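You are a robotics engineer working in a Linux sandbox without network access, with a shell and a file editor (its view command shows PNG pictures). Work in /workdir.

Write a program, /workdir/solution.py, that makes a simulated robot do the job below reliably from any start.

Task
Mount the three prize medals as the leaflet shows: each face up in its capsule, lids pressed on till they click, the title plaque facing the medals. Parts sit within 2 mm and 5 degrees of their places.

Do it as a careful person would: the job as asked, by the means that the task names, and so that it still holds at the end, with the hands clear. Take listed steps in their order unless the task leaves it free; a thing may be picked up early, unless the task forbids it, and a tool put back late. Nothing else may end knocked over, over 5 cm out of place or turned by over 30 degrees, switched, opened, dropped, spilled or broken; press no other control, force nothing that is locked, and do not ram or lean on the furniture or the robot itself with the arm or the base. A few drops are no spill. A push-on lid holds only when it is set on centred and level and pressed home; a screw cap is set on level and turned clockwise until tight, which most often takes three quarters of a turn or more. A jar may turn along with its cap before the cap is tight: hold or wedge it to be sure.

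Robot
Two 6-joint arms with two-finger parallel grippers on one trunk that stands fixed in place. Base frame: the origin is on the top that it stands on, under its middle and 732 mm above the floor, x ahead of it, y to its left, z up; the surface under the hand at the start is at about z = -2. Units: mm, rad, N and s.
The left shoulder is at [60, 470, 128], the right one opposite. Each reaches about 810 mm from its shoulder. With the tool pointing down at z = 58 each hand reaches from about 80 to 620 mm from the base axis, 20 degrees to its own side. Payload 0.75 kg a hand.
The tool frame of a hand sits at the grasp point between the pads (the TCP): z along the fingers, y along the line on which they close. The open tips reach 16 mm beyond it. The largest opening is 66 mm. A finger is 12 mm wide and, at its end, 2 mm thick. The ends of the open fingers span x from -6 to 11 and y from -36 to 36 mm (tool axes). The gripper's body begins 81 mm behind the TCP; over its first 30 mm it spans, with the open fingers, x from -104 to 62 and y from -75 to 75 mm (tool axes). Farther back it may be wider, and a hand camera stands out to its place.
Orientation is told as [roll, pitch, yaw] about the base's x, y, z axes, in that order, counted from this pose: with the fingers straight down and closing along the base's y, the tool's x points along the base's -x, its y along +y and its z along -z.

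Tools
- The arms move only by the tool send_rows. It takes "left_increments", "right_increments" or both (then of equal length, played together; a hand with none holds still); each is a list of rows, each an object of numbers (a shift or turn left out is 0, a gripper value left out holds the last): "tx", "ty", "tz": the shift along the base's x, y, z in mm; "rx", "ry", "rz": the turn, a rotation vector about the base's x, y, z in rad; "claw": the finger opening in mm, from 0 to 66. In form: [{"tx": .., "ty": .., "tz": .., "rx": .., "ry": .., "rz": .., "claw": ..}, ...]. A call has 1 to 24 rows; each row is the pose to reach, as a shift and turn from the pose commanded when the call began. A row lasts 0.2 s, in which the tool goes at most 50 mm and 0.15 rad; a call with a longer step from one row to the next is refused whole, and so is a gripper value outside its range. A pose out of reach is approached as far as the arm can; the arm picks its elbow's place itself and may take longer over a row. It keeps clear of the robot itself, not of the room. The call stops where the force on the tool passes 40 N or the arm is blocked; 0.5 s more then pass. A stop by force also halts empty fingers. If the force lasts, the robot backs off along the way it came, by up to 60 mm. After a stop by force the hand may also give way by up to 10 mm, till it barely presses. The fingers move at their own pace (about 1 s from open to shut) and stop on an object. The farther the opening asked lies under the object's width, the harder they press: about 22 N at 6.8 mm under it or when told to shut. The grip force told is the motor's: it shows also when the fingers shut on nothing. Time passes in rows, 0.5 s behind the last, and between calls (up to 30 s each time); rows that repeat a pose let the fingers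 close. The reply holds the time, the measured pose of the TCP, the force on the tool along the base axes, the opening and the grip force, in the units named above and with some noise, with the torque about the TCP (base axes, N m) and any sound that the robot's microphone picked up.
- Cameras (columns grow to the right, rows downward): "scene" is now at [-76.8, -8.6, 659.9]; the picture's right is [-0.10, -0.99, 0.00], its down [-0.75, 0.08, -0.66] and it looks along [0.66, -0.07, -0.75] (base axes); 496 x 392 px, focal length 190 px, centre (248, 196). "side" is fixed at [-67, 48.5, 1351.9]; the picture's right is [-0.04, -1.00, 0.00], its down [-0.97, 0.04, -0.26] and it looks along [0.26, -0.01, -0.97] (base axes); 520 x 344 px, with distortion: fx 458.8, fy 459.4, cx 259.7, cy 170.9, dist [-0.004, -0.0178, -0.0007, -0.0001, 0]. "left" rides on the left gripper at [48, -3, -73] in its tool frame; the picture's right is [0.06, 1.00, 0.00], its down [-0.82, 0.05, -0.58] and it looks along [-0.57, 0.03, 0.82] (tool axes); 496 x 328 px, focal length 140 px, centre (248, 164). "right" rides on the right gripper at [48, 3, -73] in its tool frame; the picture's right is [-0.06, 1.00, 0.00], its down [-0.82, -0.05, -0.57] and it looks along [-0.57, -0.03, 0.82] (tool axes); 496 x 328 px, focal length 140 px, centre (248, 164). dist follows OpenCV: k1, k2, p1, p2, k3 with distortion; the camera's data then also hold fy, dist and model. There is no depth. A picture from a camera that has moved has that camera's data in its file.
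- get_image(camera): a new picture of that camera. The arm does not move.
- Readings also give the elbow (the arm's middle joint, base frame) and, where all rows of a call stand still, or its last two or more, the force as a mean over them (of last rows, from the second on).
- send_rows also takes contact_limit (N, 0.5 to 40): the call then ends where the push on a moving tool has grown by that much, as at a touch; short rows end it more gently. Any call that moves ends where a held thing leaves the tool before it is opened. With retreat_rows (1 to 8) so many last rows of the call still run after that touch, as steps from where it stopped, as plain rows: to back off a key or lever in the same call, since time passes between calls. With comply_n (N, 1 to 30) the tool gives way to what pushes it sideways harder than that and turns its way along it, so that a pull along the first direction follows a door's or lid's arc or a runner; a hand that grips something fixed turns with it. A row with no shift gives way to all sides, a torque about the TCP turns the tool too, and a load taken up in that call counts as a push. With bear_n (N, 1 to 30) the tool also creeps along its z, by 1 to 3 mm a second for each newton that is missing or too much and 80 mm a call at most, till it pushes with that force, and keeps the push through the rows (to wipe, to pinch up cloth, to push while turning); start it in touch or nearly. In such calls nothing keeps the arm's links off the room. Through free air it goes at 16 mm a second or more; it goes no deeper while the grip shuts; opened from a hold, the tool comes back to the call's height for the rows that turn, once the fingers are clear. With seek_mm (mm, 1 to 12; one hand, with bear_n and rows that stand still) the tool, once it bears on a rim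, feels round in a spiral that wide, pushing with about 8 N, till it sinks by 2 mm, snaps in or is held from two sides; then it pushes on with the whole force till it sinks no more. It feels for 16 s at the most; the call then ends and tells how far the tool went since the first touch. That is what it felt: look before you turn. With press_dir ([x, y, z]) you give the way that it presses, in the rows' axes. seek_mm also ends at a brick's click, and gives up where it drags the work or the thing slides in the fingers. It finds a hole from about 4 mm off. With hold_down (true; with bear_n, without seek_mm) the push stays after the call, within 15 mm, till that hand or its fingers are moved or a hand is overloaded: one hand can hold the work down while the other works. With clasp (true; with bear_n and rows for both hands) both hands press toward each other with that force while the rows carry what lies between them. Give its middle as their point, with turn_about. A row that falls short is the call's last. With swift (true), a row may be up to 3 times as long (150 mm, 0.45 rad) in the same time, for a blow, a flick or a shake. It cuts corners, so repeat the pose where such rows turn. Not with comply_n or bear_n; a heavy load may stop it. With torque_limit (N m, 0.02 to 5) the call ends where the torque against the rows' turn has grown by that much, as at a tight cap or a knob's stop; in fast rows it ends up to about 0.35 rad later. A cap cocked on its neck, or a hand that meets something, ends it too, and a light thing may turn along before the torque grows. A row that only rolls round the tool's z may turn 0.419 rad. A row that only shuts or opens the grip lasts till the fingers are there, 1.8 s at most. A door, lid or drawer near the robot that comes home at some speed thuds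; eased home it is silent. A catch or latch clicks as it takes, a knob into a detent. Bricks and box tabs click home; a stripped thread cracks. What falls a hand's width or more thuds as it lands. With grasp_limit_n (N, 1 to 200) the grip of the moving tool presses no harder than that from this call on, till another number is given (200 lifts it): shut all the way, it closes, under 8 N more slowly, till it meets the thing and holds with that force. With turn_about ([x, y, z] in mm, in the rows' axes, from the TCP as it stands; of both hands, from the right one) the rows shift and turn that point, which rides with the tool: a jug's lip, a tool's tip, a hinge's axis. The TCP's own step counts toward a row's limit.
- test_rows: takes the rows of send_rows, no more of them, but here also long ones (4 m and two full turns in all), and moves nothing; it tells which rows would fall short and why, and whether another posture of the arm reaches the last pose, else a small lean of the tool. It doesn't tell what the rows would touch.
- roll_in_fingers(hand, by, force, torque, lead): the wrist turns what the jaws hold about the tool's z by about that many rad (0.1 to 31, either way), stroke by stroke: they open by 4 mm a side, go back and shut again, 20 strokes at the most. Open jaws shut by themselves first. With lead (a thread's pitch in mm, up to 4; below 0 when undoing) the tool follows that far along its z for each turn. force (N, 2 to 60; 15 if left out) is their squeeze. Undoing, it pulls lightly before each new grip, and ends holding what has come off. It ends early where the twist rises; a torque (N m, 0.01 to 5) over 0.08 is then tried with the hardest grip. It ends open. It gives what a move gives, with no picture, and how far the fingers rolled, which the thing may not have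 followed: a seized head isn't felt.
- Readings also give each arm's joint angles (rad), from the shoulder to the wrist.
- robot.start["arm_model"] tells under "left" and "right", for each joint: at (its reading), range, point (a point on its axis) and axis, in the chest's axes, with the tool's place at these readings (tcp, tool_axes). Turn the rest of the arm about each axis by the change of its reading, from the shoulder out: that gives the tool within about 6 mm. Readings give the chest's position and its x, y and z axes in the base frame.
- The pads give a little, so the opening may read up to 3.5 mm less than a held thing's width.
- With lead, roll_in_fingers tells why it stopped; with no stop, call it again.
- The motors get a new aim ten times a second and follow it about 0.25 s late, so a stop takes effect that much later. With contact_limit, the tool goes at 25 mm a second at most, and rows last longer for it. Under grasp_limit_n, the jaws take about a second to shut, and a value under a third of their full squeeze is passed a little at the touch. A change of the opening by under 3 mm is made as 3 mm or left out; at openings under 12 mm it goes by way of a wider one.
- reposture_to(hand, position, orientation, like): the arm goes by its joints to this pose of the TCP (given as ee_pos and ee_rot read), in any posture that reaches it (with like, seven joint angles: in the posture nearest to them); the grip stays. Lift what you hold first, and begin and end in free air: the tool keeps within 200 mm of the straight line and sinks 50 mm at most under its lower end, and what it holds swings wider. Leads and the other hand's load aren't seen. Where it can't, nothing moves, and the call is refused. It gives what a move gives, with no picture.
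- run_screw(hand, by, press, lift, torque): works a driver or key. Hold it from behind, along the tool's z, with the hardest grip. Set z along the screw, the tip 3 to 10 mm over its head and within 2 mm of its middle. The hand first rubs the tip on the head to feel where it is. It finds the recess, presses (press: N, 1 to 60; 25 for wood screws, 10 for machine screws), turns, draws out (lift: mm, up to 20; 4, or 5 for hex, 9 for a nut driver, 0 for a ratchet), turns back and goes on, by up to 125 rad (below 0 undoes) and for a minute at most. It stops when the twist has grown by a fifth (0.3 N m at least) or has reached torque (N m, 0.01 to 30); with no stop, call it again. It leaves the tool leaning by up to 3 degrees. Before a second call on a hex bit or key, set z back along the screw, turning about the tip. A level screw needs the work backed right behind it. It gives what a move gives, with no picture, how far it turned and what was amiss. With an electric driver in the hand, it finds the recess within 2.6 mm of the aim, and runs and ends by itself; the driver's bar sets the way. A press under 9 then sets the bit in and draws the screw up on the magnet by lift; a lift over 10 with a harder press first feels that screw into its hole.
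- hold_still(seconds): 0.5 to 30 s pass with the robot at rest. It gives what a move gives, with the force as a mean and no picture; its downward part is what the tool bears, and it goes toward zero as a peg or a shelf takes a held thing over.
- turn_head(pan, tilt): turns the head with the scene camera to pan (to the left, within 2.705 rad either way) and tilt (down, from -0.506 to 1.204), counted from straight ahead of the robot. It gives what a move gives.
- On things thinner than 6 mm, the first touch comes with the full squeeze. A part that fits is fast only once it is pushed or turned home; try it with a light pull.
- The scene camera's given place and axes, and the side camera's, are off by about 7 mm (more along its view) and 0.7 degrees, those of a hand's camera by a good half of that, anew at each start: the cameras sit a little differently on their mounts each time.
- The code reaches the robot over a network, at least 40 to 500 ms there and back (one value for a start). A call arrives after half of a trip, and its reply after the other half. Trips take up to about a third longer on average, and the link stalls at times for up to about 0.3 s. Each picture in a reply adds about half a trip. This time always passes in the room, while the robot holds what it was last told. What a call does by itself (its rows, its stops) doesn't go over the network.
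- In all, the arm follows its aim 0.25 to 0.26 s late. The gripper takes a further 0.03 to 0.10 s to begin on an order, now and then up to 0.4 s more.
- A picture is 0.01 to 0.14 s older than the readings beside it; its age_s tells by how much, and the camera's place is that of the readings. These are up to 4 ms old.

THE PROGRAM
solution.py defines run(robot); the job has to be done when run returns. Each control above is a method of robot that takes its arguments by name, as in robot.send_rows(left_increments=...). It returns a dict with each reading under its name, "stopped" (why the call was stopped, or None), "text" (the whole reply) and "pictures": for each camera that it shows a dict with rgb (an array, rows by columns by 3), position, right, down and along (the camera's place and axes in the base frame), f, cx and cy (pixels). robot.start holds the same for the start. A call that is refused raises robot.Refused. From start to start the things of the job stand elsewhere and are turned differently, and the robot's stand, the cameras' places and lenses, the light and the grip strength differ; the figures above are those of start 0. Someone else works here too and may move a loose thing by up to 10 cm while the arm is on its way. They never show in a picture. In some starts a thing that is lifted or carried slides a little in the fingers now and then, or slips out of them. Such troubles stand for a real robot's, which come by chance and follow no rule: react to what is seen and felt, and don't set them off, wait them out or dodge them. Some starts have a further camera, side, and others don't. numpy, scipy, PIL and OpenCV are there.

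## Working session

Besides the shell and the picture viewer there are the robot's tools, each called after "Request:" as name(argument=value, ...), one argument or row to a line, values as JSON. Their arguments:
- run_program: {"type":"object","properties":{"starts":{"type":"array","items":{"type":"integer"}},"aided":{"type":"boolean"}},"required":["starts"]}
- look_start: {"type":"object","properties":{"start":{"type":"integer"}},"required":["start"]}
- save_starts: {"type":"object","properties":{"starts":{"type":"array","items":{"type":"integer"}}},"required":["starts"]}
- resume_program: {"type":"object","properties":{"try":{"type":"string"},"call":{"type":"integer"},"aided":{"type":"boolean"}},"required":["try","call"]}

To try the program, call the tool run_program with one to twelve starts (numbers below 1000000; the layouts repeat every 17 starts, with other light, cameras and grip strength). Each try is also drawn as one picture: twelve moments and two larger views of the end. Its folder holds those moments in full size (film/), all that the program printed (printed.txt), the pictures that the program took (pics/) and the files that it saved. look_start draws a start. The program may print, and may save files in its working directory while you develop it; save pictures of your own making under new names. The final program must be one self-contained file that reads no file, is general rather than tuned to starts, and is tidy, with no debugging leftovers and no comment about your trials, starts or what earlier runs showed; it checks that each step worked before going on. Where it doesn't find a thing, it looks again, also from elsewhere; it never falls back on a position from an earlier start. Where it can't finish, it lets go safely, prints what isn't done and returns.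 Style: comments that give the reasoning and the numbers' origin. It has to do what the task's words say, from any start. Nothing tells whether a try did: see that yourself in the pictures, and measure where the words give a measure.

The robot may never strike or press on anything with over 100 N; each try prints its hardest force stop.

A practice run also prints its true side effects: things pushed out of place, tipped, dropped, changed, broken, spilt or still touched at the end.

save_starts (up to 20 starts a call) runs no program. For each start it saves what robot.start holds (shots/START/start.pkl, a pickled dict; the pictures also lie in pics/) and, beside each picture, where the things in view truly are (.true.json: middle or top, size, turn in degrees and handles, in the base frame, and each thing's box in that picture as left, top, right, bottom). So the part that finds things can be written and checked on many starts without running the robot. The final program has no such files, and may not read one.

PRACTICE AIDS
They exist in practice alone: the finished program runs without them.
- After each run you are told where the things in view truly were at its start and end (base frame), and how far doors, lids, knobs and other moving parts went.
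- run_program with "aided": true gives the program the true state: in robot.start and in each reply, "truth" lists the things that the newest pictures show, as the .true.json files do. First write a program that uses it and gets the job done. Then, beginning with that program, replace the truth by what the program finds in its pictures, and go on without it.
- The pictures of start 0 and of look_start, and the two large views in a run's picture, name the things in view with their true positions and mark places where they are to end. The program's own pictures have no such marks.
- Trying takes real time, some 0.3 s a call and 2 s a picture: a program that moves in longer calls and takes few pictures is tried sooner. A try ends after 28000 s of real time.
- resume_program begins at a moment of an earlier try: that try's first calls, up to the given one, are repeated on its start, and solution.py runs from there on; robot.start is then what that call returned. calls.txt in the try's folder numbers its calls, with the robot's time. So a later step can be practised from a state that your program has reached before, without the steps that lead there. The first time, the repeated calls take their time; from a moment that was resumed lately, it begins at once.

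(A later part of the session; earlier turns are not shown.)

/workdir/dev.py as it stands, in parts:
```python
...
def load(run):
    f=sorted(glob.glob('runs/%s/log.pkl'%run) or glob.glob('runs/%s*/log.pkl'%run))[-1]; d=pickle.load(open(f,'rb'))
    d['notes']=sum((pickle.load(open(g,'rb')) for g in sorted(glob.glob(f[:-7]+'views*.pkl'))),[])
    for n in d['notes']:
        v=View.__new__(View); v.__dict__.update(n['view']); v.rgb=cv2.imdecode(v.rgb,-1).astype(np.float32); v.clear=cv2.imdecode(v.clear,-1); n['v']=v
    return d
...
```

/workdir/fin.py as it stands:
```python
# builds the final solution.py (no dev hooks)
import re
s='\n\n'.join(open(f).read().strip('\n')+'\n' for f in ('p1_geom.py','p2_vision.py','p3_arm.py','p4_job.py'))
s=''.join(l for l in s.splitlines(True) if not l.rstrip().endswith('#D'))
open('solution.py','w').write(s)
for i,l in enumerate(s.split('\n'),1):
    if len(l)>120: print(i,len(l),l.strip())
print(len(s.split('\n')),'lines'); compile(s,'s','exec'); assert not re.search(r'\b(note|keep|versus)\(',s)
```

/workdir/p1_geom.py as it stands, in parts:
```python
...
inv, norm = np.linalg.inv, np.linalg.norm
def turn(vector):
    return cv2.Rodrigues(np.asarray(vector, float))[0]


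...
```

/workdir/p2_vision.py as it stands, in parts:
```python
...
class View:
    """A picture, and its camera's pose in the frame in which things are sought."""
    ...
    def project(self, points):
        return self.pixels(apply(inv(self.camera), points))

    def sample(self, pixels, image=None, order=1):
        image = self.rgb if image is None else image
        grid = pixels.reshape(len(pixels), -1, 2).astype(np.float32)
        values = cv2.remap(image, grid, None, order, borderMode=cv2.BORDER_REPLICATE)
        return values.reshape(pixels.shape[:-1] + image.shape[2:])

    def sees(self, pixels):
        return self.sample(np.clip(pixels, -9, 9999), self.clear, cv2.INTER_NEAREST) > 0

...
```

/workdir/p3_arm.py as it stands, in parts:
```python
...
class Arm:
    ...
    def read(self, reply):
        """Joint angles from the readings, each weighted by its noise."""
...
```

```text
truly, parts that move: numbering press knob turns from 0 (shut) to 18 (open) degrees: -0 at the start, -0 to -0 on the way, -0 at the end; library seal press lever turns from 0 (shut) to 26 (open) degrees: -0 at the start, -0 to -0 on the way, -0 at the end; postage printer print key slides from 0 (shut) to 3 (open) mm: -0 at the start, -0 to -0 on the way, -0 at the end; library seal press seal die slides from 0 (shut) to 16 (open) mm: -0 at the start, -0 to -0 on the way, -0 at the end; sleeve heat sealer bar turns from 0 (shut) to 24 (open) degrees: -0 at the start, -0 to -0 on the way, -0 at the end; desk right top drawer slides from 0 (shut) to 360 (open) mm: 0 at the start, 0 to 0 on the way, 0 at the end
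All three medals and the plaque are mounted.

start 195: the program ran to its end; ended at 631 s after 425 calls; force stops 0; side effects: none; picture: runs/034_start195/film.png
truly, at the start (base frame, mm): small capsule cup middle [299.0, 266.0, 21.0], turned -138.0 degrees; bronze prize medal middle [396.0, -46.0, 24.0], turned -97.0 degrees; large capsule cup middle [384.0, 256.0, 21.0], turned 108.0 degrees; gold prize medal middle [385.0, -136.0, 24.0], turned -97.0 degrees; medium capsule cup middle [221.0, 254.0, 14.0], turned -160.0 degrees; silver prize medal middle [407.0, 48.0, 24.0], turned -97.0 degrees; title plaque middle [444.0, 164.0, 28.0], turned -97.0 degrees; small capsule lid middle [369.0, -269.0, 17.0], turned 97.0 degrees; large capsule lid middle [206.0, -357.0, 11.0], turned 15.0 degrees; medium capsule lid middle [254.0, -215.0, 17.0], turned -55.0 degrees; medal stand middle [287.0, -33.0, 25.0], turned -97.0 degrees; library seal press lever middle [363.0, 537.0, 131.0], turned to -0.0 degrees (shut 0.0, open 26.0); medal board middle [331.0, -39.0, 10.0], turned -97.0 degrees; library seal press seal die middle [390.0, 533.0, 57.0], slid to -0.0 (shut 0.0, open 16.0); library seal press middle [390.0, 533.0, 48.0], turned -97.0 degrees; sleeve heat sealer bar middle [644.0, 272.0, 95.0], turned to -0.0 degrees (shut 0.0, open 24.0)
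truly, at the end (base frame, mm): small capsule cup middle [285.0, 43.0, 37.0], turned -161.0 degrees; bronze prize medal middle [285.0, 44.0, 42.0], turned -96.0 degrees; large capsule cup middle [276.0, -32.0, 37.0], turned 79.0 degrees; gold prize medal middle [277.0, -32.0, 42.0], turned -98.0 degrees; medium capsule cup middle [267.0, -111.0, 37.0], turned 128.0 degrees; silver prize medal middle [266.0, -111.0, 42.0], turned -97.0 degrees; title plaque middle [325.0, -37.0, 44.0], turned -96.0 degrees; small capsule lid middle [285.0, 43.0, 44.0], turned 129.0 degrees; large capsule lid middle [276.0, -32.0, 44.0], turned 72.0 degrees; medium capsule lid middle [267.0, -111.0, 44.0], turned -48.0 degrees; library seal press lever middle [363.0, 537.0, 131.0], turned to -0.0 degrees (shut 0.0, open 26.0); library seal press seal die middle [390.0, 533.0, 57.0], slid to -0.0 (shut 0.0, open 16.0); numbering press knob middle [249.0, -608.0, 73.0], turned to -0.0 degrees (shut 0.0, open 18.0); library seal press middle [390.0, 533.0, 48.0], turned -97.0 degrees; postage printer print key middle [538.0, -431.0, 129.0], slid to -0.0 (shut 0.0, open 3.0); numbering press middle [253.0, -608.0, 41.0], turned -97.0 degrees
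truly, parts that move: library seal press lever turns from 0 (shut) to 26 (open) degrees: -0 at the start, -0 to -0 on the way, -0 at the end; library seal press seal die slides from 0 (shut) to 16 (open) mm: -0 at the start, -0 to -0 on the way, -0 at the end; sleeve heat sealer bar turns from 0 (shut) to 24 (open) degrees: -0 at the start, -0 to -0 on the way, -0 at the end; numbering press knob turns from 0 (shut) to 18 (open) degrees: -0 at the start, -0 to -0 on the way, -0 at the end; postage printer print key slides from 0 (shut) to 3 (open) mm: -0 at the start, -0 to -0 on the way, -0 at the end; hole punch lever turns from 0 (shut) to 20 (open) degrees: -0 at the start, -0 to -0 on the way, -0 at the end; desk right top drawer slides from 0 (shut) to 360 (open) mm: 0 at the start, 0 to 0 on the way, 0 at the end
All three medals and the plaque are mounted.

start 196: the program ran to its end; ended at 631 s after 416 calls; force stops 0; side effects: none; picture: runs/034_start196/film.png
truly, at the start (base frame, mm): small capsule cup middle [183.0, 197.0, 14.0], turned 136.0 degrees; bronze prize medal middle [348.0, -84.0, 17.0], turned -89.0 degrees; large capsule cup middle [232.0, 111.0, 14.0], turned 7.0 degrees; gold prize medal middle [350.0, -174.0, 17.0], turned -89.0 degrees; medium capsule cup middle [283.0, 196.0, 14.0], turned 112.0 degrees; silver prize medal middle [347.0, 11.0, 17.0], turned -89.0 degrees; title plaque middle [368.0, 132.0, 21.0], turned -89.0 degrees; small capsule lid middle [356.0, -247.0, 10.0], turned 125.0 degrees; large capsule lid middle [210.0, -414.0, 4.0], turned 170.0 degrees; medium capsule lid middle [296.0, -374.0, 10.0], turned -173.0 degrees; postage printer print key middle [540.0, -446.0, 121.0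], slid to -0.0 (shut 0.0, open 3.0); postage printer middle [553.0, -445.0, 54.0], turned -89.0 degrees; numbering press knob middle [278.0, -660.0, 66.0], turned to -0.0 degrees (shut 0.0, open 18.0); numbering press middle [281.0, -660.0, 34.0], turned -89.0 degrees; postcard bundle middle [569.0, -660.0, 24.0], turned -82.0 degrees; postcard bundle middle [580.0, -670.0, 46.0], turned -108.0 degrees
truly, at the end (base frame, mm): small capsule cup middle [226.0, -9.0, 30.0], turned 134.0 degrees; bronze prize medal middle [226.0, -9.0, 35.0], turned -91.0 degrees; large capsule cup middle [228.0, -86.0, 30.0], turned -1.0 degrees; gold prize medal middle [227.0, -87.0, 35.0], turned -89.0 degrees; medium capsule cup middle [229.0, -164.0, 30.0], turned 58.0 degrees; silver prize medal middle [229.0, -164.0, 35.0], turned -88.0 degrees; title plaque middle [277.0, -84.0, 37.0], turned -89.0 degrees; small capsule lid middle [226.0, -9.0, 36.0], turned 158.0 degrees; large capsule lid middle [228.0, -86.0, 36.0], turned -121.0 degrees; medium capsule lid middle [229.0, -164.0, 36.0], turned -132.0 degrees; library seal press lever middle [241.0, 478.0, 124.0], turned to -0.0 degrees (shut 0.0, open 26.0); library seal press seal die middle [267.0, 484.0, 50.0], slid to -0.0 (shut 0.0, open 16.0); library seal press middle [267.0, 484.0, 41.0], turned -77.0 degrees; postage printer print key middle [540.0, -446.0, 121.0], slid to -0.0 (shut 0.0, open 3.0); numbering press knob middle [278.0, -660.0, 66.0], turned to -0.0 degrees (shut 0.0, open 18.0); numbering press middle [281.0, -660.0, 34.0], turned -89.0 degrees
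truly, parts that move: postage printer print key slides from 0 (shut) to 3 (open) mm: -0 at the start, -0 to -0 on the way, -0 at the end; numbering press knob turns from 0 (shut) to 18 (open) degrees: -0 at the start, -0 to -0 on the way, -0 at the end; library seal press lever turns from 0 (shut) to 26 (open) degrees: -0 at the start, -0 to -0 on the way, -0 at the end; library seal press seal die slides from 0 (shut) to 16 (open) mm: -0 at the start, -0 to -0 on the way, -0 at the end; hole punch lever turns from 0 (shut) to 20 (open) degrees: -0 at the start, -0 to -0 on the way, -0 at the end; sleeve heat sealer bar turns from 0 (shut) to 24 (open) degrees: -0 at the start, -0 to -0 on the way, -0 at the end; coin counting bank lid turns from 0 (shut) to 100 (open) degrees: -0 at the start, -0 to -0 on the way, -0 at the end; desk right top drawer slides from 0 (shut) to 360 (open) mm: 50.6 at the start, 50.6 to 50.6 on the way, 50.6 at the end
All three medals and the plaque are mounted.

start 197: the program ran to its end; ended at 761 s after 456 calls; force stops 0; side effects: none; picture: runs/034_start197/film.png
truly, at the start (base frame, mm): small capsule cup middle [249.0, 387.0, 22.0], turned 82.0 degrees; bronze prize medal middle [372.0, 84.0, 25.0], turned -88.0 degrees; large capsule cup middle [211.0, 243.0, 22.0], turned 112.0 degrees; gold prize medal middle [376.0, -6.0, 25.0], turned -88.0 degrees; medium capsule cup middle [322.0, 411.0, 15.0], turned -175.0 degrees; silver prize medal middle [369.0, 179.0, 25.0], turned -88.0 degrees; title plaque middle [387.0, 300.0, 29.0], turned -88.0 degrees; small capsule lid middle [367.0, -105.0, 18.0], turned -51.0 degrees; large capsule lid middle [242.0, -220.0, 18.0], turned -170.0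 degrees; medium capsule lid middle [185.0, -103.0, 16.0], turned 69.0 degrees; numbering press knob middle [315.0, -493.0, 74.0], turned to -0.0 degrees (shut 0.0, open 18.0); numbering press middle [319.0, -493.0, 42.0], turned -88.0 degrees; postcard bundle middle [617.0, -497.0, 54.0], turned -107.0 degrees; postcard bundle middle [606.0, -487.0, 32.0], turned -81.0 degrees; postage printer print key middle [573.0, -273.0, 130.0], slid to -0.0 (shut 0.0, open 3.0); postcard bundle middle [611.0, -492.0, 10.0], turned -98.0 degrees
truly, at the end (base frame, mm): small capsule cup middle [249.0, 156.0, 38.0], turned 47.0 degrees; bronze prize medal middle [248.0, 156.0, 43.0], turned -86.0 degrees; large capsule cup middle [252.0, 79.0, 38.0], turned 105.0 degrees; gold prize medal middle [252.0, 79.0, 43.0], turned -89.0 degrees; medium capsule cup middle [255.0, 2.0, 38.0], turned 90.0 degrees; silver prize medal middle [255.0, 3.0, 43.0], turned -89.0 degrees; title plaque middle [301.0, 81.0, 45.0], turned -87.0 degrees; small capsule lid middle [249.0, 156.0, 45.0], turned 0.0 degrees; large capsule lid middle [252.0, 79.0, 45.0], turned -152.0 degrees; medium capsule lid middle [255.0, 2.0, 45.0], turned -10.0 degrees; numbering press knob middle [315.0, -493.0, 74.0], turned to -0.0 degrees (shut 0.0, open 18.0); numbering press middle [319.0, -493.0, 42.0], turned -88.0 degrees; library seal press lever middle [249.0, 655.0, 132.0], turned to -0.0 degrees (shut 0.0, open 26.0); library seal press seal die middle [276.0, 656.0, 58.0], slid to -0.0 (shut 0.0, open 16.0); sleeve heat sealer bar middle [568.0, 437.0, 96.0], turned to -0.0 degrees (shut 0.0, open 24.0); library seal press middle [276.0, 656.0, 49.0], turned -88.0 degrees
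truly, parts that move: numbering press knob turns from 0 (shut) to 18 (open) degrees: -0 at the start, -0 to -0 on the way, -0 at the end; postage printer print key slides from 0 (shut) to 3 (open) mm: -0 at the start, -0 to -0 on the way, -0 at the end; library seal press lever turns from 0 (shut) to 26 (open) degrees: -0 at the start, -0 to -0 on the way, -0 at the end; library seal press seal die slides from 0 (shut) to 16 (open) mm: -0 at the start, -0 to -0 on the way, -0 at the end; sleeve heat sealer bar turns from 0 (shut) to 24 (open) degrees: -0 at the start, -0 to -0 on the way, -0 at the end; desk right top drawer slides from 0 (shut) to 360 (open) mm: 0 at the start, 0 to 0 on the way, 0 at the end
All three medals and the plaque are mounted.

start 198: the program ran to its end; ended at 663 s after 431 calls; force stops 0; side effects: none; picture: runs/034_start198/film.png
truly, at the start (base frame, mm): small capsule cup middle [223.0, 310.0, 21.0], turned 29.0 degrees; bronze prize medal middle [376.0, -9.0, 24.0], turned -96.0 degrees; large capsule cup middle [269.0, 226.0, 21.0], turned -37.0 degrees; gold prize medal middle [367.0, -98.0, 24.0], turned -96.0 degrees; medium capsule cup middle [381.0, 292.0, 21.0], turned 25.0 degrees; silver prize medal middle [385.0, 86.0, 24.0], turned -96.0 degrees; title plaque middle [420.0, 203.0, 28.0], turned -96.0 degrees; small capsule lid middle [360.0, -231.0, 17.0], turned 71.0 degrees; large capsule lid middle [141.0, -258.0, 11.0], turned -126.0 degrees; medium capsule lid middle [224.0, -167.0, 17.0], turned -96.0 degrees; postage printer print key middle [525.0, -390.0, 128.0], slid to -0.0 (shut 0.0, open 3.0); numbering press knob middle [239.0, -573.0, 73.0], turned to -0.0 degrees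 (shut 0.0, open 18.0); postage printer middle [537.0, -391.0, 61.0], turned -96.0 degrees; postcard bundle middle [539.0, -618.0, 53.0], turned -115.0 degrees; postcard bundle middle [529.0, -607.0, 31.0], turned -89.0 degrees; numbering press middle [243.0, -573.0, 41.0], turned -96.0 degrees
truly, at the end (base frame, mm): small capsule cup middle [263.0, 79.0, 37.0], turned 15.0 degrees; bronze prize medal middle [262.0, 79.0, 42.0], turned -97.0 degrees; large capsule cup middle [255.0, 4.0, 37.0], turned -54.0 degrees; gold prize medal middle [255.0, 4.0, 42.0], turned -97.0 degrees; medium capsule cup middle [248.0, -74.0, 37.0], turned -12.0 degrees; silver prize medal middle [248.0, -75.0, 42.0], turned -94.0 degrees; title plaque middle [305.0, -1.0, 44.0], turned -96.0 degrees; small capsule lid middle [263.0, 79.0, 43.0], turned 102.0 degrees; large capsule lid middle [255.0, 4.0, 43.0], turned -157.0 degrees; medium capsule lid middle [248.0, -74.0, 43.0], turned -92.0 degrees; library seal press lever middle [332.0, 574.0, 131.0], turned to -0.0 degrees (shut 0.0, open 26.0); numbering press knob middle [239.0, -573.0, 73.0], turned to -0.0 degrees (shut 0.0, open 18.0); library seal press seal die middle [359.0, 571.0, 57.0], slid to -0.0 (shut 0.0, open 16.0); postage printer print key middle [525.0, -390.0, 128.0], slid to -0.0 (shut 0.0, open 3.0); numbering press middle [243.0, -573.0, 41.0], turned -96.0 degrees; library seal press middle [359.0, 571.0, 48.0], turned -96.0 degrees
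truly, parts that move: postage printer print key slides from 0 (shut) to 3 (open) mm: -0 at the start, -0 to -0 on the way, -0 at the end; numbering press knob turns from 0 (shut) to 18 (open) degrees: -0 at the start, -0 to -0 on the way, -0 at the end; library seal press lever turns from 0 (shut) to 26 (open) degrees: -0 at the start, -0 to -0 on the way, -0 at the end; library seal press seal die slides from 0 (shut) to 16 (open) mm: -0 at the start, -0 to -0 on the way, -0 at the end; sleeve heat sealer bar turns from 0 (shut) to 24 (open) degrees: -0 at the start, -0 to -0 on the way, -0 at the end; desk right top drawer slides from 0 (shut) to 360 (open) mm: 0 at the start, 0 to 0 on the way, 0 at the end
All three medals and the plaque are mounted.

start 199: the program ran to its end; ended at 733 s after 438 calls; force stops 0; side effects: none; picture: runs/034_start199/film.png
truly, at the start (base frame, mm): small capsule cup middle [180.0, 273.0, 8.0], turned 28.0 degrees; bronze prize medal middle [352.0, -71.0, 25.0], turned -95.0 degrees; large capsule cup middle [315.0, 251.0, 19.0], turned -45.0 degrees; gold prize medal middle [345.0, -160.0, 25.0], turned -95.0 degrees; medium capsule cup middle [327.0, 161.0, 22.0], turned -59.0 degrees; silver prize medal middle [360.0, 24.0, 25.0], turned -95.0 degrees; title plaque middle [393.0, 142.0, 29.0], turned -95.0 degrees; small capsule lid middle [324.0, -307.0, 18.0], turned 79.0 degrees; large capsule lid middle [144.0, -329.0, 18.0], turned -40.0 degrees; medium capsule lid middle [239.0, -227.0, 18.0], turned 80.0 degrees; medal board middle [287.0, -65.0, 11.0], turned -95.0 degrees; medal stand middle [243.0, -61.0, 26.0], turned -95.0 degrees; medal leaflet middle [563.0, -157.0, 132.0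], turned -95.0 degrees; sleeve heat sealer bar middle [590.0, 256.0, 96.0], turned to -0.0 degrees (shut 0.0, open 24.0); library seal press lever middle [299.0, 511.0, 132.0], turned to -0.0 degrees (shut 0.0, open 26.0); sleeve heat sealer middle [579.0, 257.0, 37.0], turned -95.0 degrees
truly, at the end (base frame, mm): small capsule cup middle [238.0, 15.0, 38.0], turned 15.0 degrees; bronze prize medal middle [237.0, 15.0, 43.0], turned -97.0 degrees; large capsule cup middle [231.0, -60.0, 38.0], turned -165.0 degrees; gold prize medal middle [231.0, -61.0, 43.0], turned -94.0 degrees; medium capsule cup middle [225.0, -138.0, 38.0], turned -128.0 degrees; silver prize medal middle [225.0, -139.0, 43.0], turned -95.0 degrees; title plaque middle [281.0, -63.0, 45.0], turned -95.0 degrees; small capsule lid middle [238.0, 15.0, 44.0], turned 117.0 degrees; large capsule lid middle [231.0, -60.0, 44.0], turned -34.0 degrees; medium capsule lid middle [225.0, -138.0, 44.0], turned 90.0 degrees; library seal press lever middle [299.0, 511.0, 132.0], turned to -0.0 degrees (shut 0.0, open 26.0); library seal press seal die middle [326.0, 509.0, 58.0], slid to -0.0 (shut 0.0, open 16.0); library seal press middle [326.0, 509.0, 49.0], turned -95.0 degrees; postage printer print key middle [507.0, -450.0, 129.0], slid to -0.0 (shut 0.0, open 3.0); numbering press knob middle [224.0, -637.0, 74.0], turned to -0.0 degrees (shut 0.0, open 18.0); postage printer middle [520.0, -451.0, 62.0], turned -95.0 degrees
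truly, parts that move: sleeve heat sealer bar turns from 0 (shut) to 24 (open) degrees: -0 at the start, -0 to -0 on the way, -0 at the end; library seal press lever turns from 0 (shut) to 26 (open) degrees: -0 at the start, -0 to -0 on the way, -0 at the end; library seal press seal die slides from 0 (shut) to 16 (open) mm: -0 at the start, -0 to -0 on the way, -0 at the end; postage printer print key slides from 0 (shut) to 3 (open) mm: -0 at the start, -0 to -0 on the way, -0 at the end; numbering press knob turns from 0 (shut) to 18 (open) degrees: -0 at the start, -0 to -0 on the way, -0 at the end; hole punch lever turns from 0 (shut) to 20 (open) degrees: -0 at the start, -0 to -0 on the way, -0 at the end; desk right top drawer slides from 0 (shut) to 360 (open) mm: 0 at the start, 0 to 0 on the way, 0 at the end
All three medals and the plaque are mounted.
```

```bash
cd /workdir && mkdir -p old/v11 && cp p[1-4]_*.py old/v11/ && python3 res.py 034; python3 fin.py; wc -l solution.py; sed -n 1,60p solution.py
```

```text
start188 441c l z16/28/27 t0/0/0 y+0 | s z16/28/27 t0/0/0 y-1 | m z16/28/27 t0/0/0 y-1 | P z16 t0 y+0
start189 569c l z16/27/26 t0/0/0 y+0 | s z16/27/26 t0/0/0 y+0 | m z16/27/26 t0/0/0 y+1 | P z15 t0 y+0
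       186 TROUBLE small medal row 5 (left hand): the held thing left the tool; the commanded pose is now t
       313 TROUBLE small lid it is not where it was')
       519 TROUBLE title plaque row 5 (left hand): the held thing left the tool; the commanded pose is now 
start190 447c l z16/28/27 t0/0/0 y+0 | s z16/28/27 t0/0/0 y-1 | m z16/28/27 t0/0/0 y+0 | P z16 t0 y+0
start191 398c l z16/27/26 t0/0/0 y+2 | s z16/27/26 t0/0/0 y-1 | m z16/27/26 t0/0/0 y+0 | P z15 t0 y+0
start192 460c l z16/27/26 t0/0/0 y+0 | s z16/27/26 t0/0/0 y+0 | m z16/27/26 t0/0/0 y-2 | P z15 t0 y+0
start193 453c l z16/28/27 t0/0/0 y-1 | s z16/28/27 t0/0/0 y+0 | m z16/28/27 t0/0/0 y-1 | P z16 t0 y+0
start194 472c l z16/28/27 t0/0/0 y+0 | s z16/28/27 t0/0/0 y+1 | m z16/28/27 t0/0/0 y+0 | P z16 t0 y+0
       318 TROUBLE medium lid row 9 (right hand): the held thing left the tool; the commanded pose is now t
       337 TROUBLE medium lid row 8 (right hand): the held thing left the tool; the commanded pose is now t
start195 425c l z16/27/27 t0/0/0 y-1 | s z16/27/27 t0/0/0 y+1 | m z16/27/27 t0/0/0 y+0 | P z15 t0 y+1
start196 416c l z16/27/26 t0/0/0 y+0 | s z16/27/26 t0/0/0 y-2 | m z16/27/26 t0/0/0 y+1 | P z15 t0 y+0
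start197 456c l z16/27/27 t0/0/0 y-1 | s z16/27/27 t0/0/0 y+2 | m z16/27/27 t0/0/0 y-1 | P z15 t0 y+1
start198 431c l z16/27/26 t0/0/0 y-1 | s z16/27/26 t0/0/0 y-1 | m z16/27/26 t0/0/0 y+2 | P z15 t0 y+0
start199 438c l z16/27/26 t0/0/0 y+1 | s z16/27/26 t0/0/0 y-2 | m z16/27/26 t0/0/0 y+0 | P z15 t0 y+0
1643 lines
1642 solution.py
"""Mount three prize medals on their stand, as the leaflet shows.

The steps: cups into the sockets, medals into the cups, lids pressed on till they
click, each capsule turned till its medal reads straight, plaque into the slot.

The arm's readings are off by millimetres and the parts have 0.6 mm to spare, so
everything is measured against the stand in the hand cameras' pictures. Every step is
checked by sight, touch or sound, and after a mishap the part is sought and taken anew.
Units are mm, rad and N; a pose is a 4 x 4 matrix.
"""
import copy
import itertools

import cv2
import numpy as np
from scipy.ndimage import gaussian_filter1d
from scipy.spatial.transform import Rotation

UP = np.array([0.0, 0.0, 1.0])
DOWN = np.diag([-1.0, 1.0, -1.0])  # the tool's axes at roll = pitch = yaw = 0
inv, norm = np.linalg.inv, np.linalg.norm


def turn(vector):
    return cv2.Rodrigues(np.asarray(vector, float))[0]


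def turn_vector(matrix):
    return Rotation.from_matrix(matrix).as_rotvec()


def pose(rotation=np.eye(3), position=(0, 0, 0)):
    result = np.eye(4)
    result[:3, :3], result[:3, 3] = rotation, position
    return result


def nudge(x):
    """A small motion from three shifts and a rotation vector."""
    return pose(turn(x[3:6]), x[:3])


def gap(a, b):
    """Shift and rotation vector from pose a to pose b, in their common frame."""
    return np.r_[b[:3, 3] - a[:3, 3], turn_vector(b[:3, :3] @ a[:3, :3].T)]


def shifted(a, shift):
    return pose(a[:3, :3], a[:3, 3] + shift)


def apply(a, points):
    return np.asarray(points, float) @ a[:3, :3].T + a[:3, 3]


def unit(vector):
    return vector / (norm(vector, axis=-1, keepdims=True) + 1e-12)


def wrap(angle):
```

```bash
cd /workdir && ls v | tr '\n' ' '; ls runs/034_start191/pics | grep -c png; sed -n 60,125p solution.py; grep -n "def in_fingers" solution.py; sed -n '/slide, angle = np.linalg.solve/,/^TIPS/p' solution.py | cut -c1-130
```

```text
a.png a1.png a2.png a3.png b.png c.png d.png scene0.png scenes.png side0.png sides.png 129
def wrap(angle):
    return (angle + np.pi) % (2 * np.pi) - np.pi


def tilt(a):
    return np.arccos(min(a[2, 2], 1.0))


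def heading(a):
    return np.arctan2(a[1, 0] - a[0, 1], a[0, 0] + a[1, 1])


def level(position, yaw=0.0):
    return pose(turn(yaw * UP), position)


class Kinematics:
    """The arm's joint model as robot.start gives it (its third joint is a dummy)."""

    JOINTS = [0, 1, 3, 4, 5, 6]

    def __init__(self, start, side):
        model, chest = start["arm_model"][side], np.array(start["chest position"])
        self.zero = np.array(model["at"])[self.JOINTS]
        self.limits = np.array(model["range"])[self.JOINTS]
        self.points = np.array(model["point"])[self.JOINTS] + chest
        self.axes = unit(np.array(model["axis"])[self.JOINTS])
        self.tool = pose(turn(turn_vector(np.array(model["tool_axes"]).T)), model["tcp"] + chest)

    def chain(self, q):
        """The tool's pose, and a point on each joint's axis and its direction."""
        link, points, axes = np.eye(4), [], []
        for point, axis, angle in zip(self.points, self.axes, q - self.zero):
            points.append(apply(link, point))
            axes.append(link[:3, :3] @ axis)
            rotation = turn(axis * angle)
            link = link @ pose(rotation, point - rotation @ point)
        return link @ self.tool, np.array(points), np.array(axes)

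    def forward(self, q):
        return self.chain(q)[0]

    def jacobian(self, q):
        tool, points, axes = self.chain(q)
        return tool, np.vstack([np.cross(axes, tool[:3, 3] - points).T, axes.T])

    def posture(self, target):
        """Rough joint angles for a pose with the tool about down: elbow up, wrist unflipped."""
        way = target[:3, 3] - self.points[0]
        swing = np.arctan2(way[1], way[0])
        twist = wrap(heading(target @ pose(DOWN)) - swing)
        return np.array([swing * np.sign(self.axes[0, 2]), 0.3, 1.8, 0, 1.0, twist * np.sign(self.axes[5, 2])])

    def inverse(self, target, q):
        """Joint angles near q for a pose, or None where there are none."""
        for _ in range(40):
            tool, jacobian = self.jacobian(q)
            step = np.linalg.lstsq(jacobian, gap(tool, target), rcond=None)[0]
            q = q + step * min(1.0, 0.3 / (abs(step).max() + 1e-12))
            if abs(step).max() < 1e-6:
                return q
        return None


# Weights on log R, G, B that rise across an edge toward the named side. Differences
# of logarithms do not depend on exposure or colour cast.
406:    def in_fingers(self, view, placed, yaw, pivot):
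504:    def in_fingers(self, view, placed, yaw, pivot):
            slide, angle = np.linalg.solve(np.c_[(1, 1), lever], ends - true)
            placed = placed @ pose(turn((angle, 0, 0)), pivot + (0, slide, 0)) @ pose(position=-pivot)
        return placed

    def hull(self, placed):
        return apply(placed, np.array(list(itertools.product((-1, 1), (-1, 1), (0, 2)))) * self.HALF)

    def distance(self, points):
        return norm(np.maximum(abs(points[..., :2]) - self.HALF[:2], 0), axis=-1)

    def probes(self, eyes):
        """Points along the top, and points on the board behind and before it, or beyond its ends."""
        on = np.float32([(0, y, 30) for y in (*np.linspace(-38, 38, 8), -40, -38, 38, 40)])
        beyond = [(0, y, 0) for y in (-12, -12, 12, 12)]
        return [on], [on + np.float32([side] * 8 + beyond) for side in ((10, 0, 0), (-18, 0, -30))]

    def resting(self, support):
        """Upright on board or table, away from their edges, which have its colour."""
        places = PLACES.reshape(-1, 3)
        heights = support(places[:, None] + ring(8) * 12)
        places = (places + heights[:, :1] * UP)[(np.ptp(heights, axis=1) == 0) & (heights[:, 0] <= 0)]
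        poses = np.vstack([np.tile(pose(turn((0, 0, yaw))), (len(places), 1, 1)) for yaw in (-0.1, 0, 0.1)])
        poses[:, :3, 3] = np.tile(places, (3, 1))
        return poses


def fine_detail(image):
    return cv2.GaussianBlur(image, None, 0.8) - cv2.GaussianBlur(image, None, 3)


def engraving(size):
    """A medal's engraving at each whole degree of turn, 40 px to its radius, with its top (+x) up.

    As close pictures show it: dots 12 degrees apart at 0.78 of the radius but for a
    gap at the top, and a word at 0.47 of the radius over the middle and under it.
    """
    face = np.zeros((400, 400), np.float32)
    for angle in np.radians(np.arange(30, 331, 12)):
        cv2.circle(face, (round(199.5 + 156 * np.sin(angle)), round(199.5 - 156 * np.cos(angle))), 9, 1, -1)
    rank, height = {"large": ("FIRST", 38), "medium": ("SECOND", 28), "small": ("THIRD", 34)}[size]
    for word, row, width, height in ((rank, 106, 154, height), ("FAIR", 295, 126, 38)):
        text = cv2.putText(np.zeros((80, 400), np.uint8), word, (5, 60), cv2.FONT_HERSHEY_TRIPLEX, 2, 255, 5)
        x, y, w, h = cv2.boundingRect(text)
        face[row - height // 2:row + height // 2, 200 - width // 2:200 + width // 2] = (
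            cv2.resize(text[y:y + h, x:x + w], (width, height)) / 255)
    face = fine_detail(cv2.resize(face, (80, 80), interpolation=cv2.INTER_AREA))
    face *= np.hypot(*np.mgrid[-39.5:40, -39.5:40]) < 34
    faces = np.array([cv2.warpAffine(face, cv2.getRotationMatrix2D((39.5, 39.5), degrees, 1), (80, 80),
                                     flags=cv2.INTER_CUBIC).ravel() for degrees in range(360)])
    return unit(faces - faces.mean(0))  # what is the same at every turn tells nothing


def turn_scores(view, medal, placed):
    """How well a dark engraving matches the medal at each whole degree of turn, within 4 px of its place."""
    grid = np.mgrid[43.5:-44:-1, 43.5:-44:-1, 0:1].reshape(3, 88, 88).transpose(1, 2, 0) * medal.radius / 40
    pixels = view.project(apply(placed, grid + medal.height * UP))
    image = fine_detail(np.log(np.maximum(view.sample(pixels, order=cv2.INTER_CUBIC).sum(2), 0) + 30))
    image = np.tanh(image / (3 * image[24:64, 24:64].std() + 1e-3)) * view.sees(pixels) / 20  # tames the glints
    windows = np.lib.stride_tricks.sliding_window_view(image, (80, 80)).reshape(-1, 6400)
    return (-windows @ engraving(medal.size).T).max(0)


TIPS = np.array([3.3, 0.0, 15.5])  # the point between the fingers' ends, in the tool's frame
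```

View /workdir/runs/034_start191/film.png

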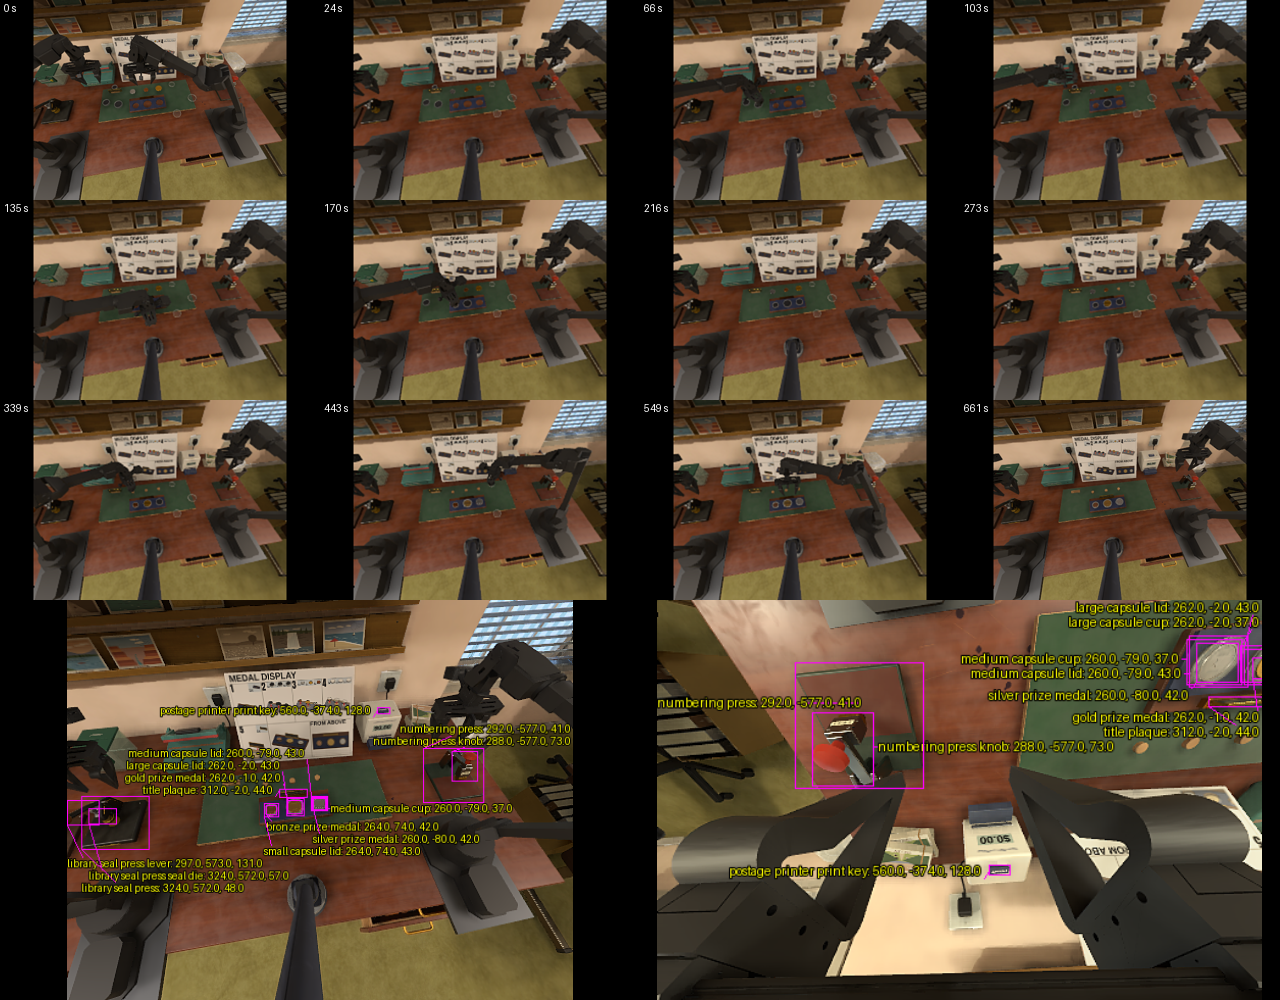

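```bash
cd /workdir && cat > lf.py <<'E'
exec(open('dev.py').read())
import json
best=[]
for f in glob.glob('runs/034_start191/pics/*.png'):
    j=json.load(open(f[:-3]+'json'))
    if 'side' in f: continue
    v=View(dict(j,rgb=cv2.imread(f)[...,::-1]))
    c=np.array([586,-49,131.]); R=turn([0,0,np.radians(-5)]); up=R@np.array([np.sin(.35),0,np.cos(.35)]); rt=R@np.array([0,-1,0.])
    c=c-R@[50,0,0]
    A,B=np.meshgrid(np.arange(-230,230,.6),np.arange(160,-160,-.6)); P=c+A[...,None]*rt+B[...,None]*up
    px=v.project(P); im=np.clip(v.sample(px,order=cv2.INTER_CUBIC),0,255); s=v.sees(px)
    vis=(s&(im.mean(2)>120)).mean(); res=norm(px[266,400]-px[266,380])
    best.append((vis*min(res,12),f,(im*s[...,None]).astype(np.uint8)))
    best.sort(key=lambda b:-b[0]); best=best[:4]
print([b[:2] for b in best])
cv2.imwrite('v/a.png',np.vstack([np.hstack([b[2] for b in best[i:i+2]]) for i in (0,2)])[...,::-1])
E
python3 lf.py
```

```text
[(np.float64(3.037980727618569), 'runs/034_start191/pics/029_right.png'), (np.float64(2.981500581177523), 'runs/034_start191/pics/191_left.png'), (np.float64(2.722882511416486), 'runs/034_start191/pics/152_right.png'), (np.float64(2.704957388894915), 'runs/034_start191/pics/000_right.png')]
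```

View /workdir/v/a.png

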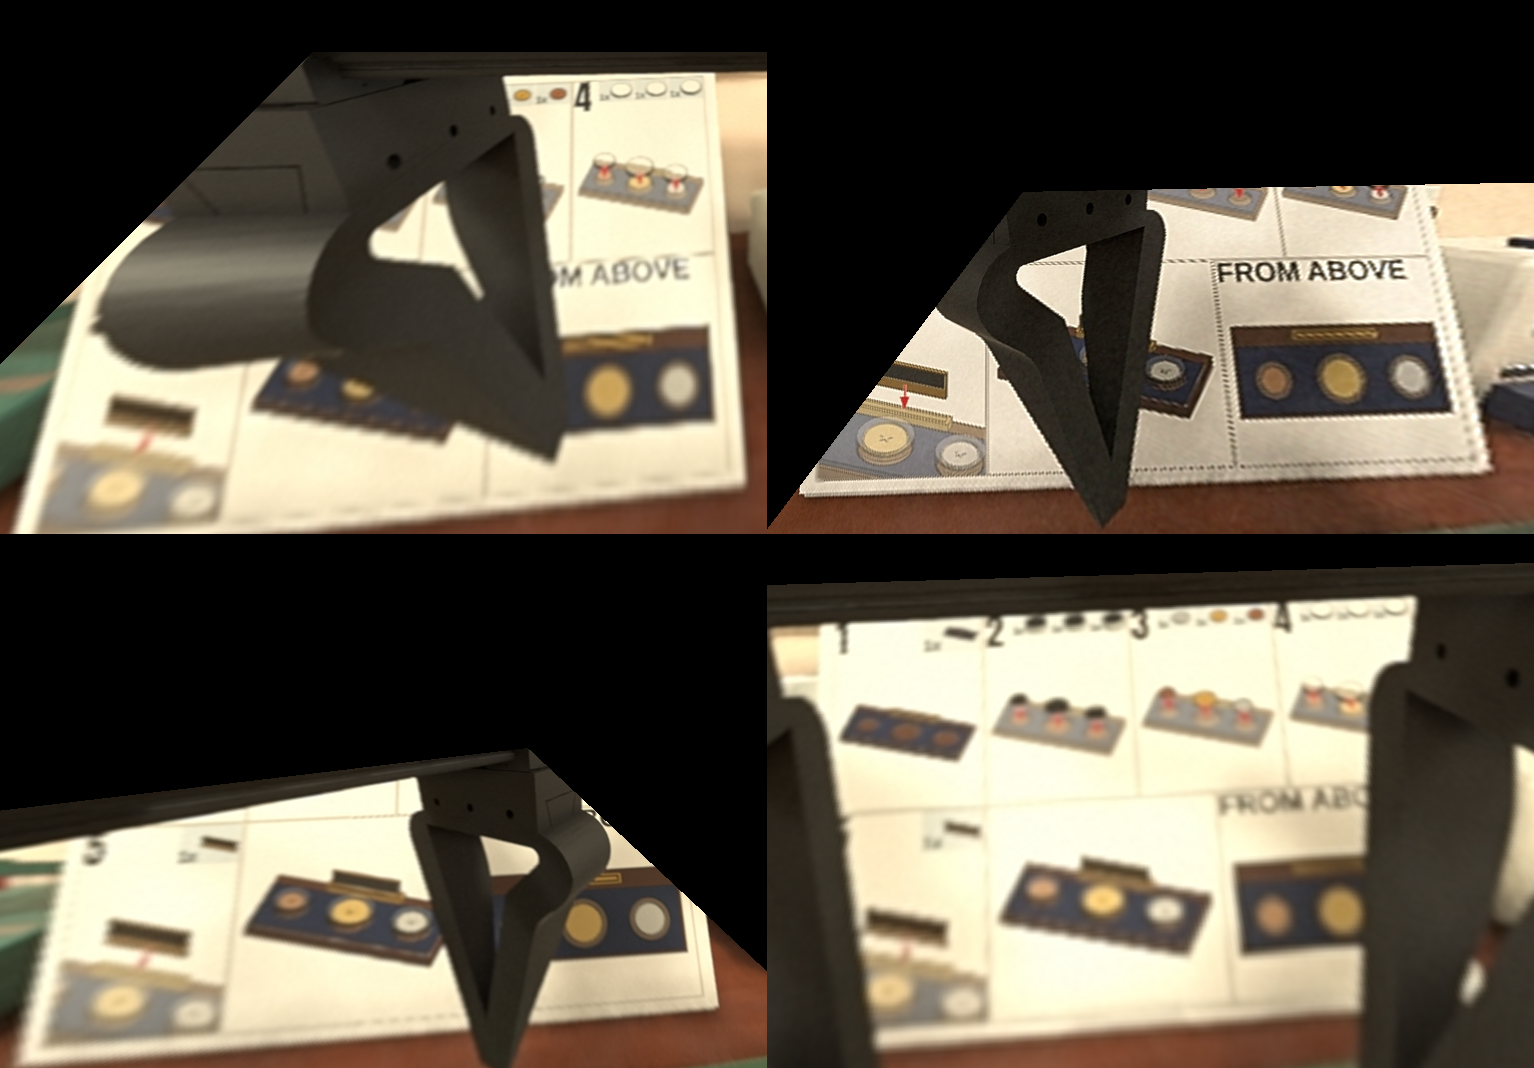

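```bash
cd /workdir && python3 fin.py && grep -nE "#D|note\(|keep\(|truth|open\(|pickle" solution.py; cp solution.py old/v11/solution_final.py
```

```text
1643 lines
```

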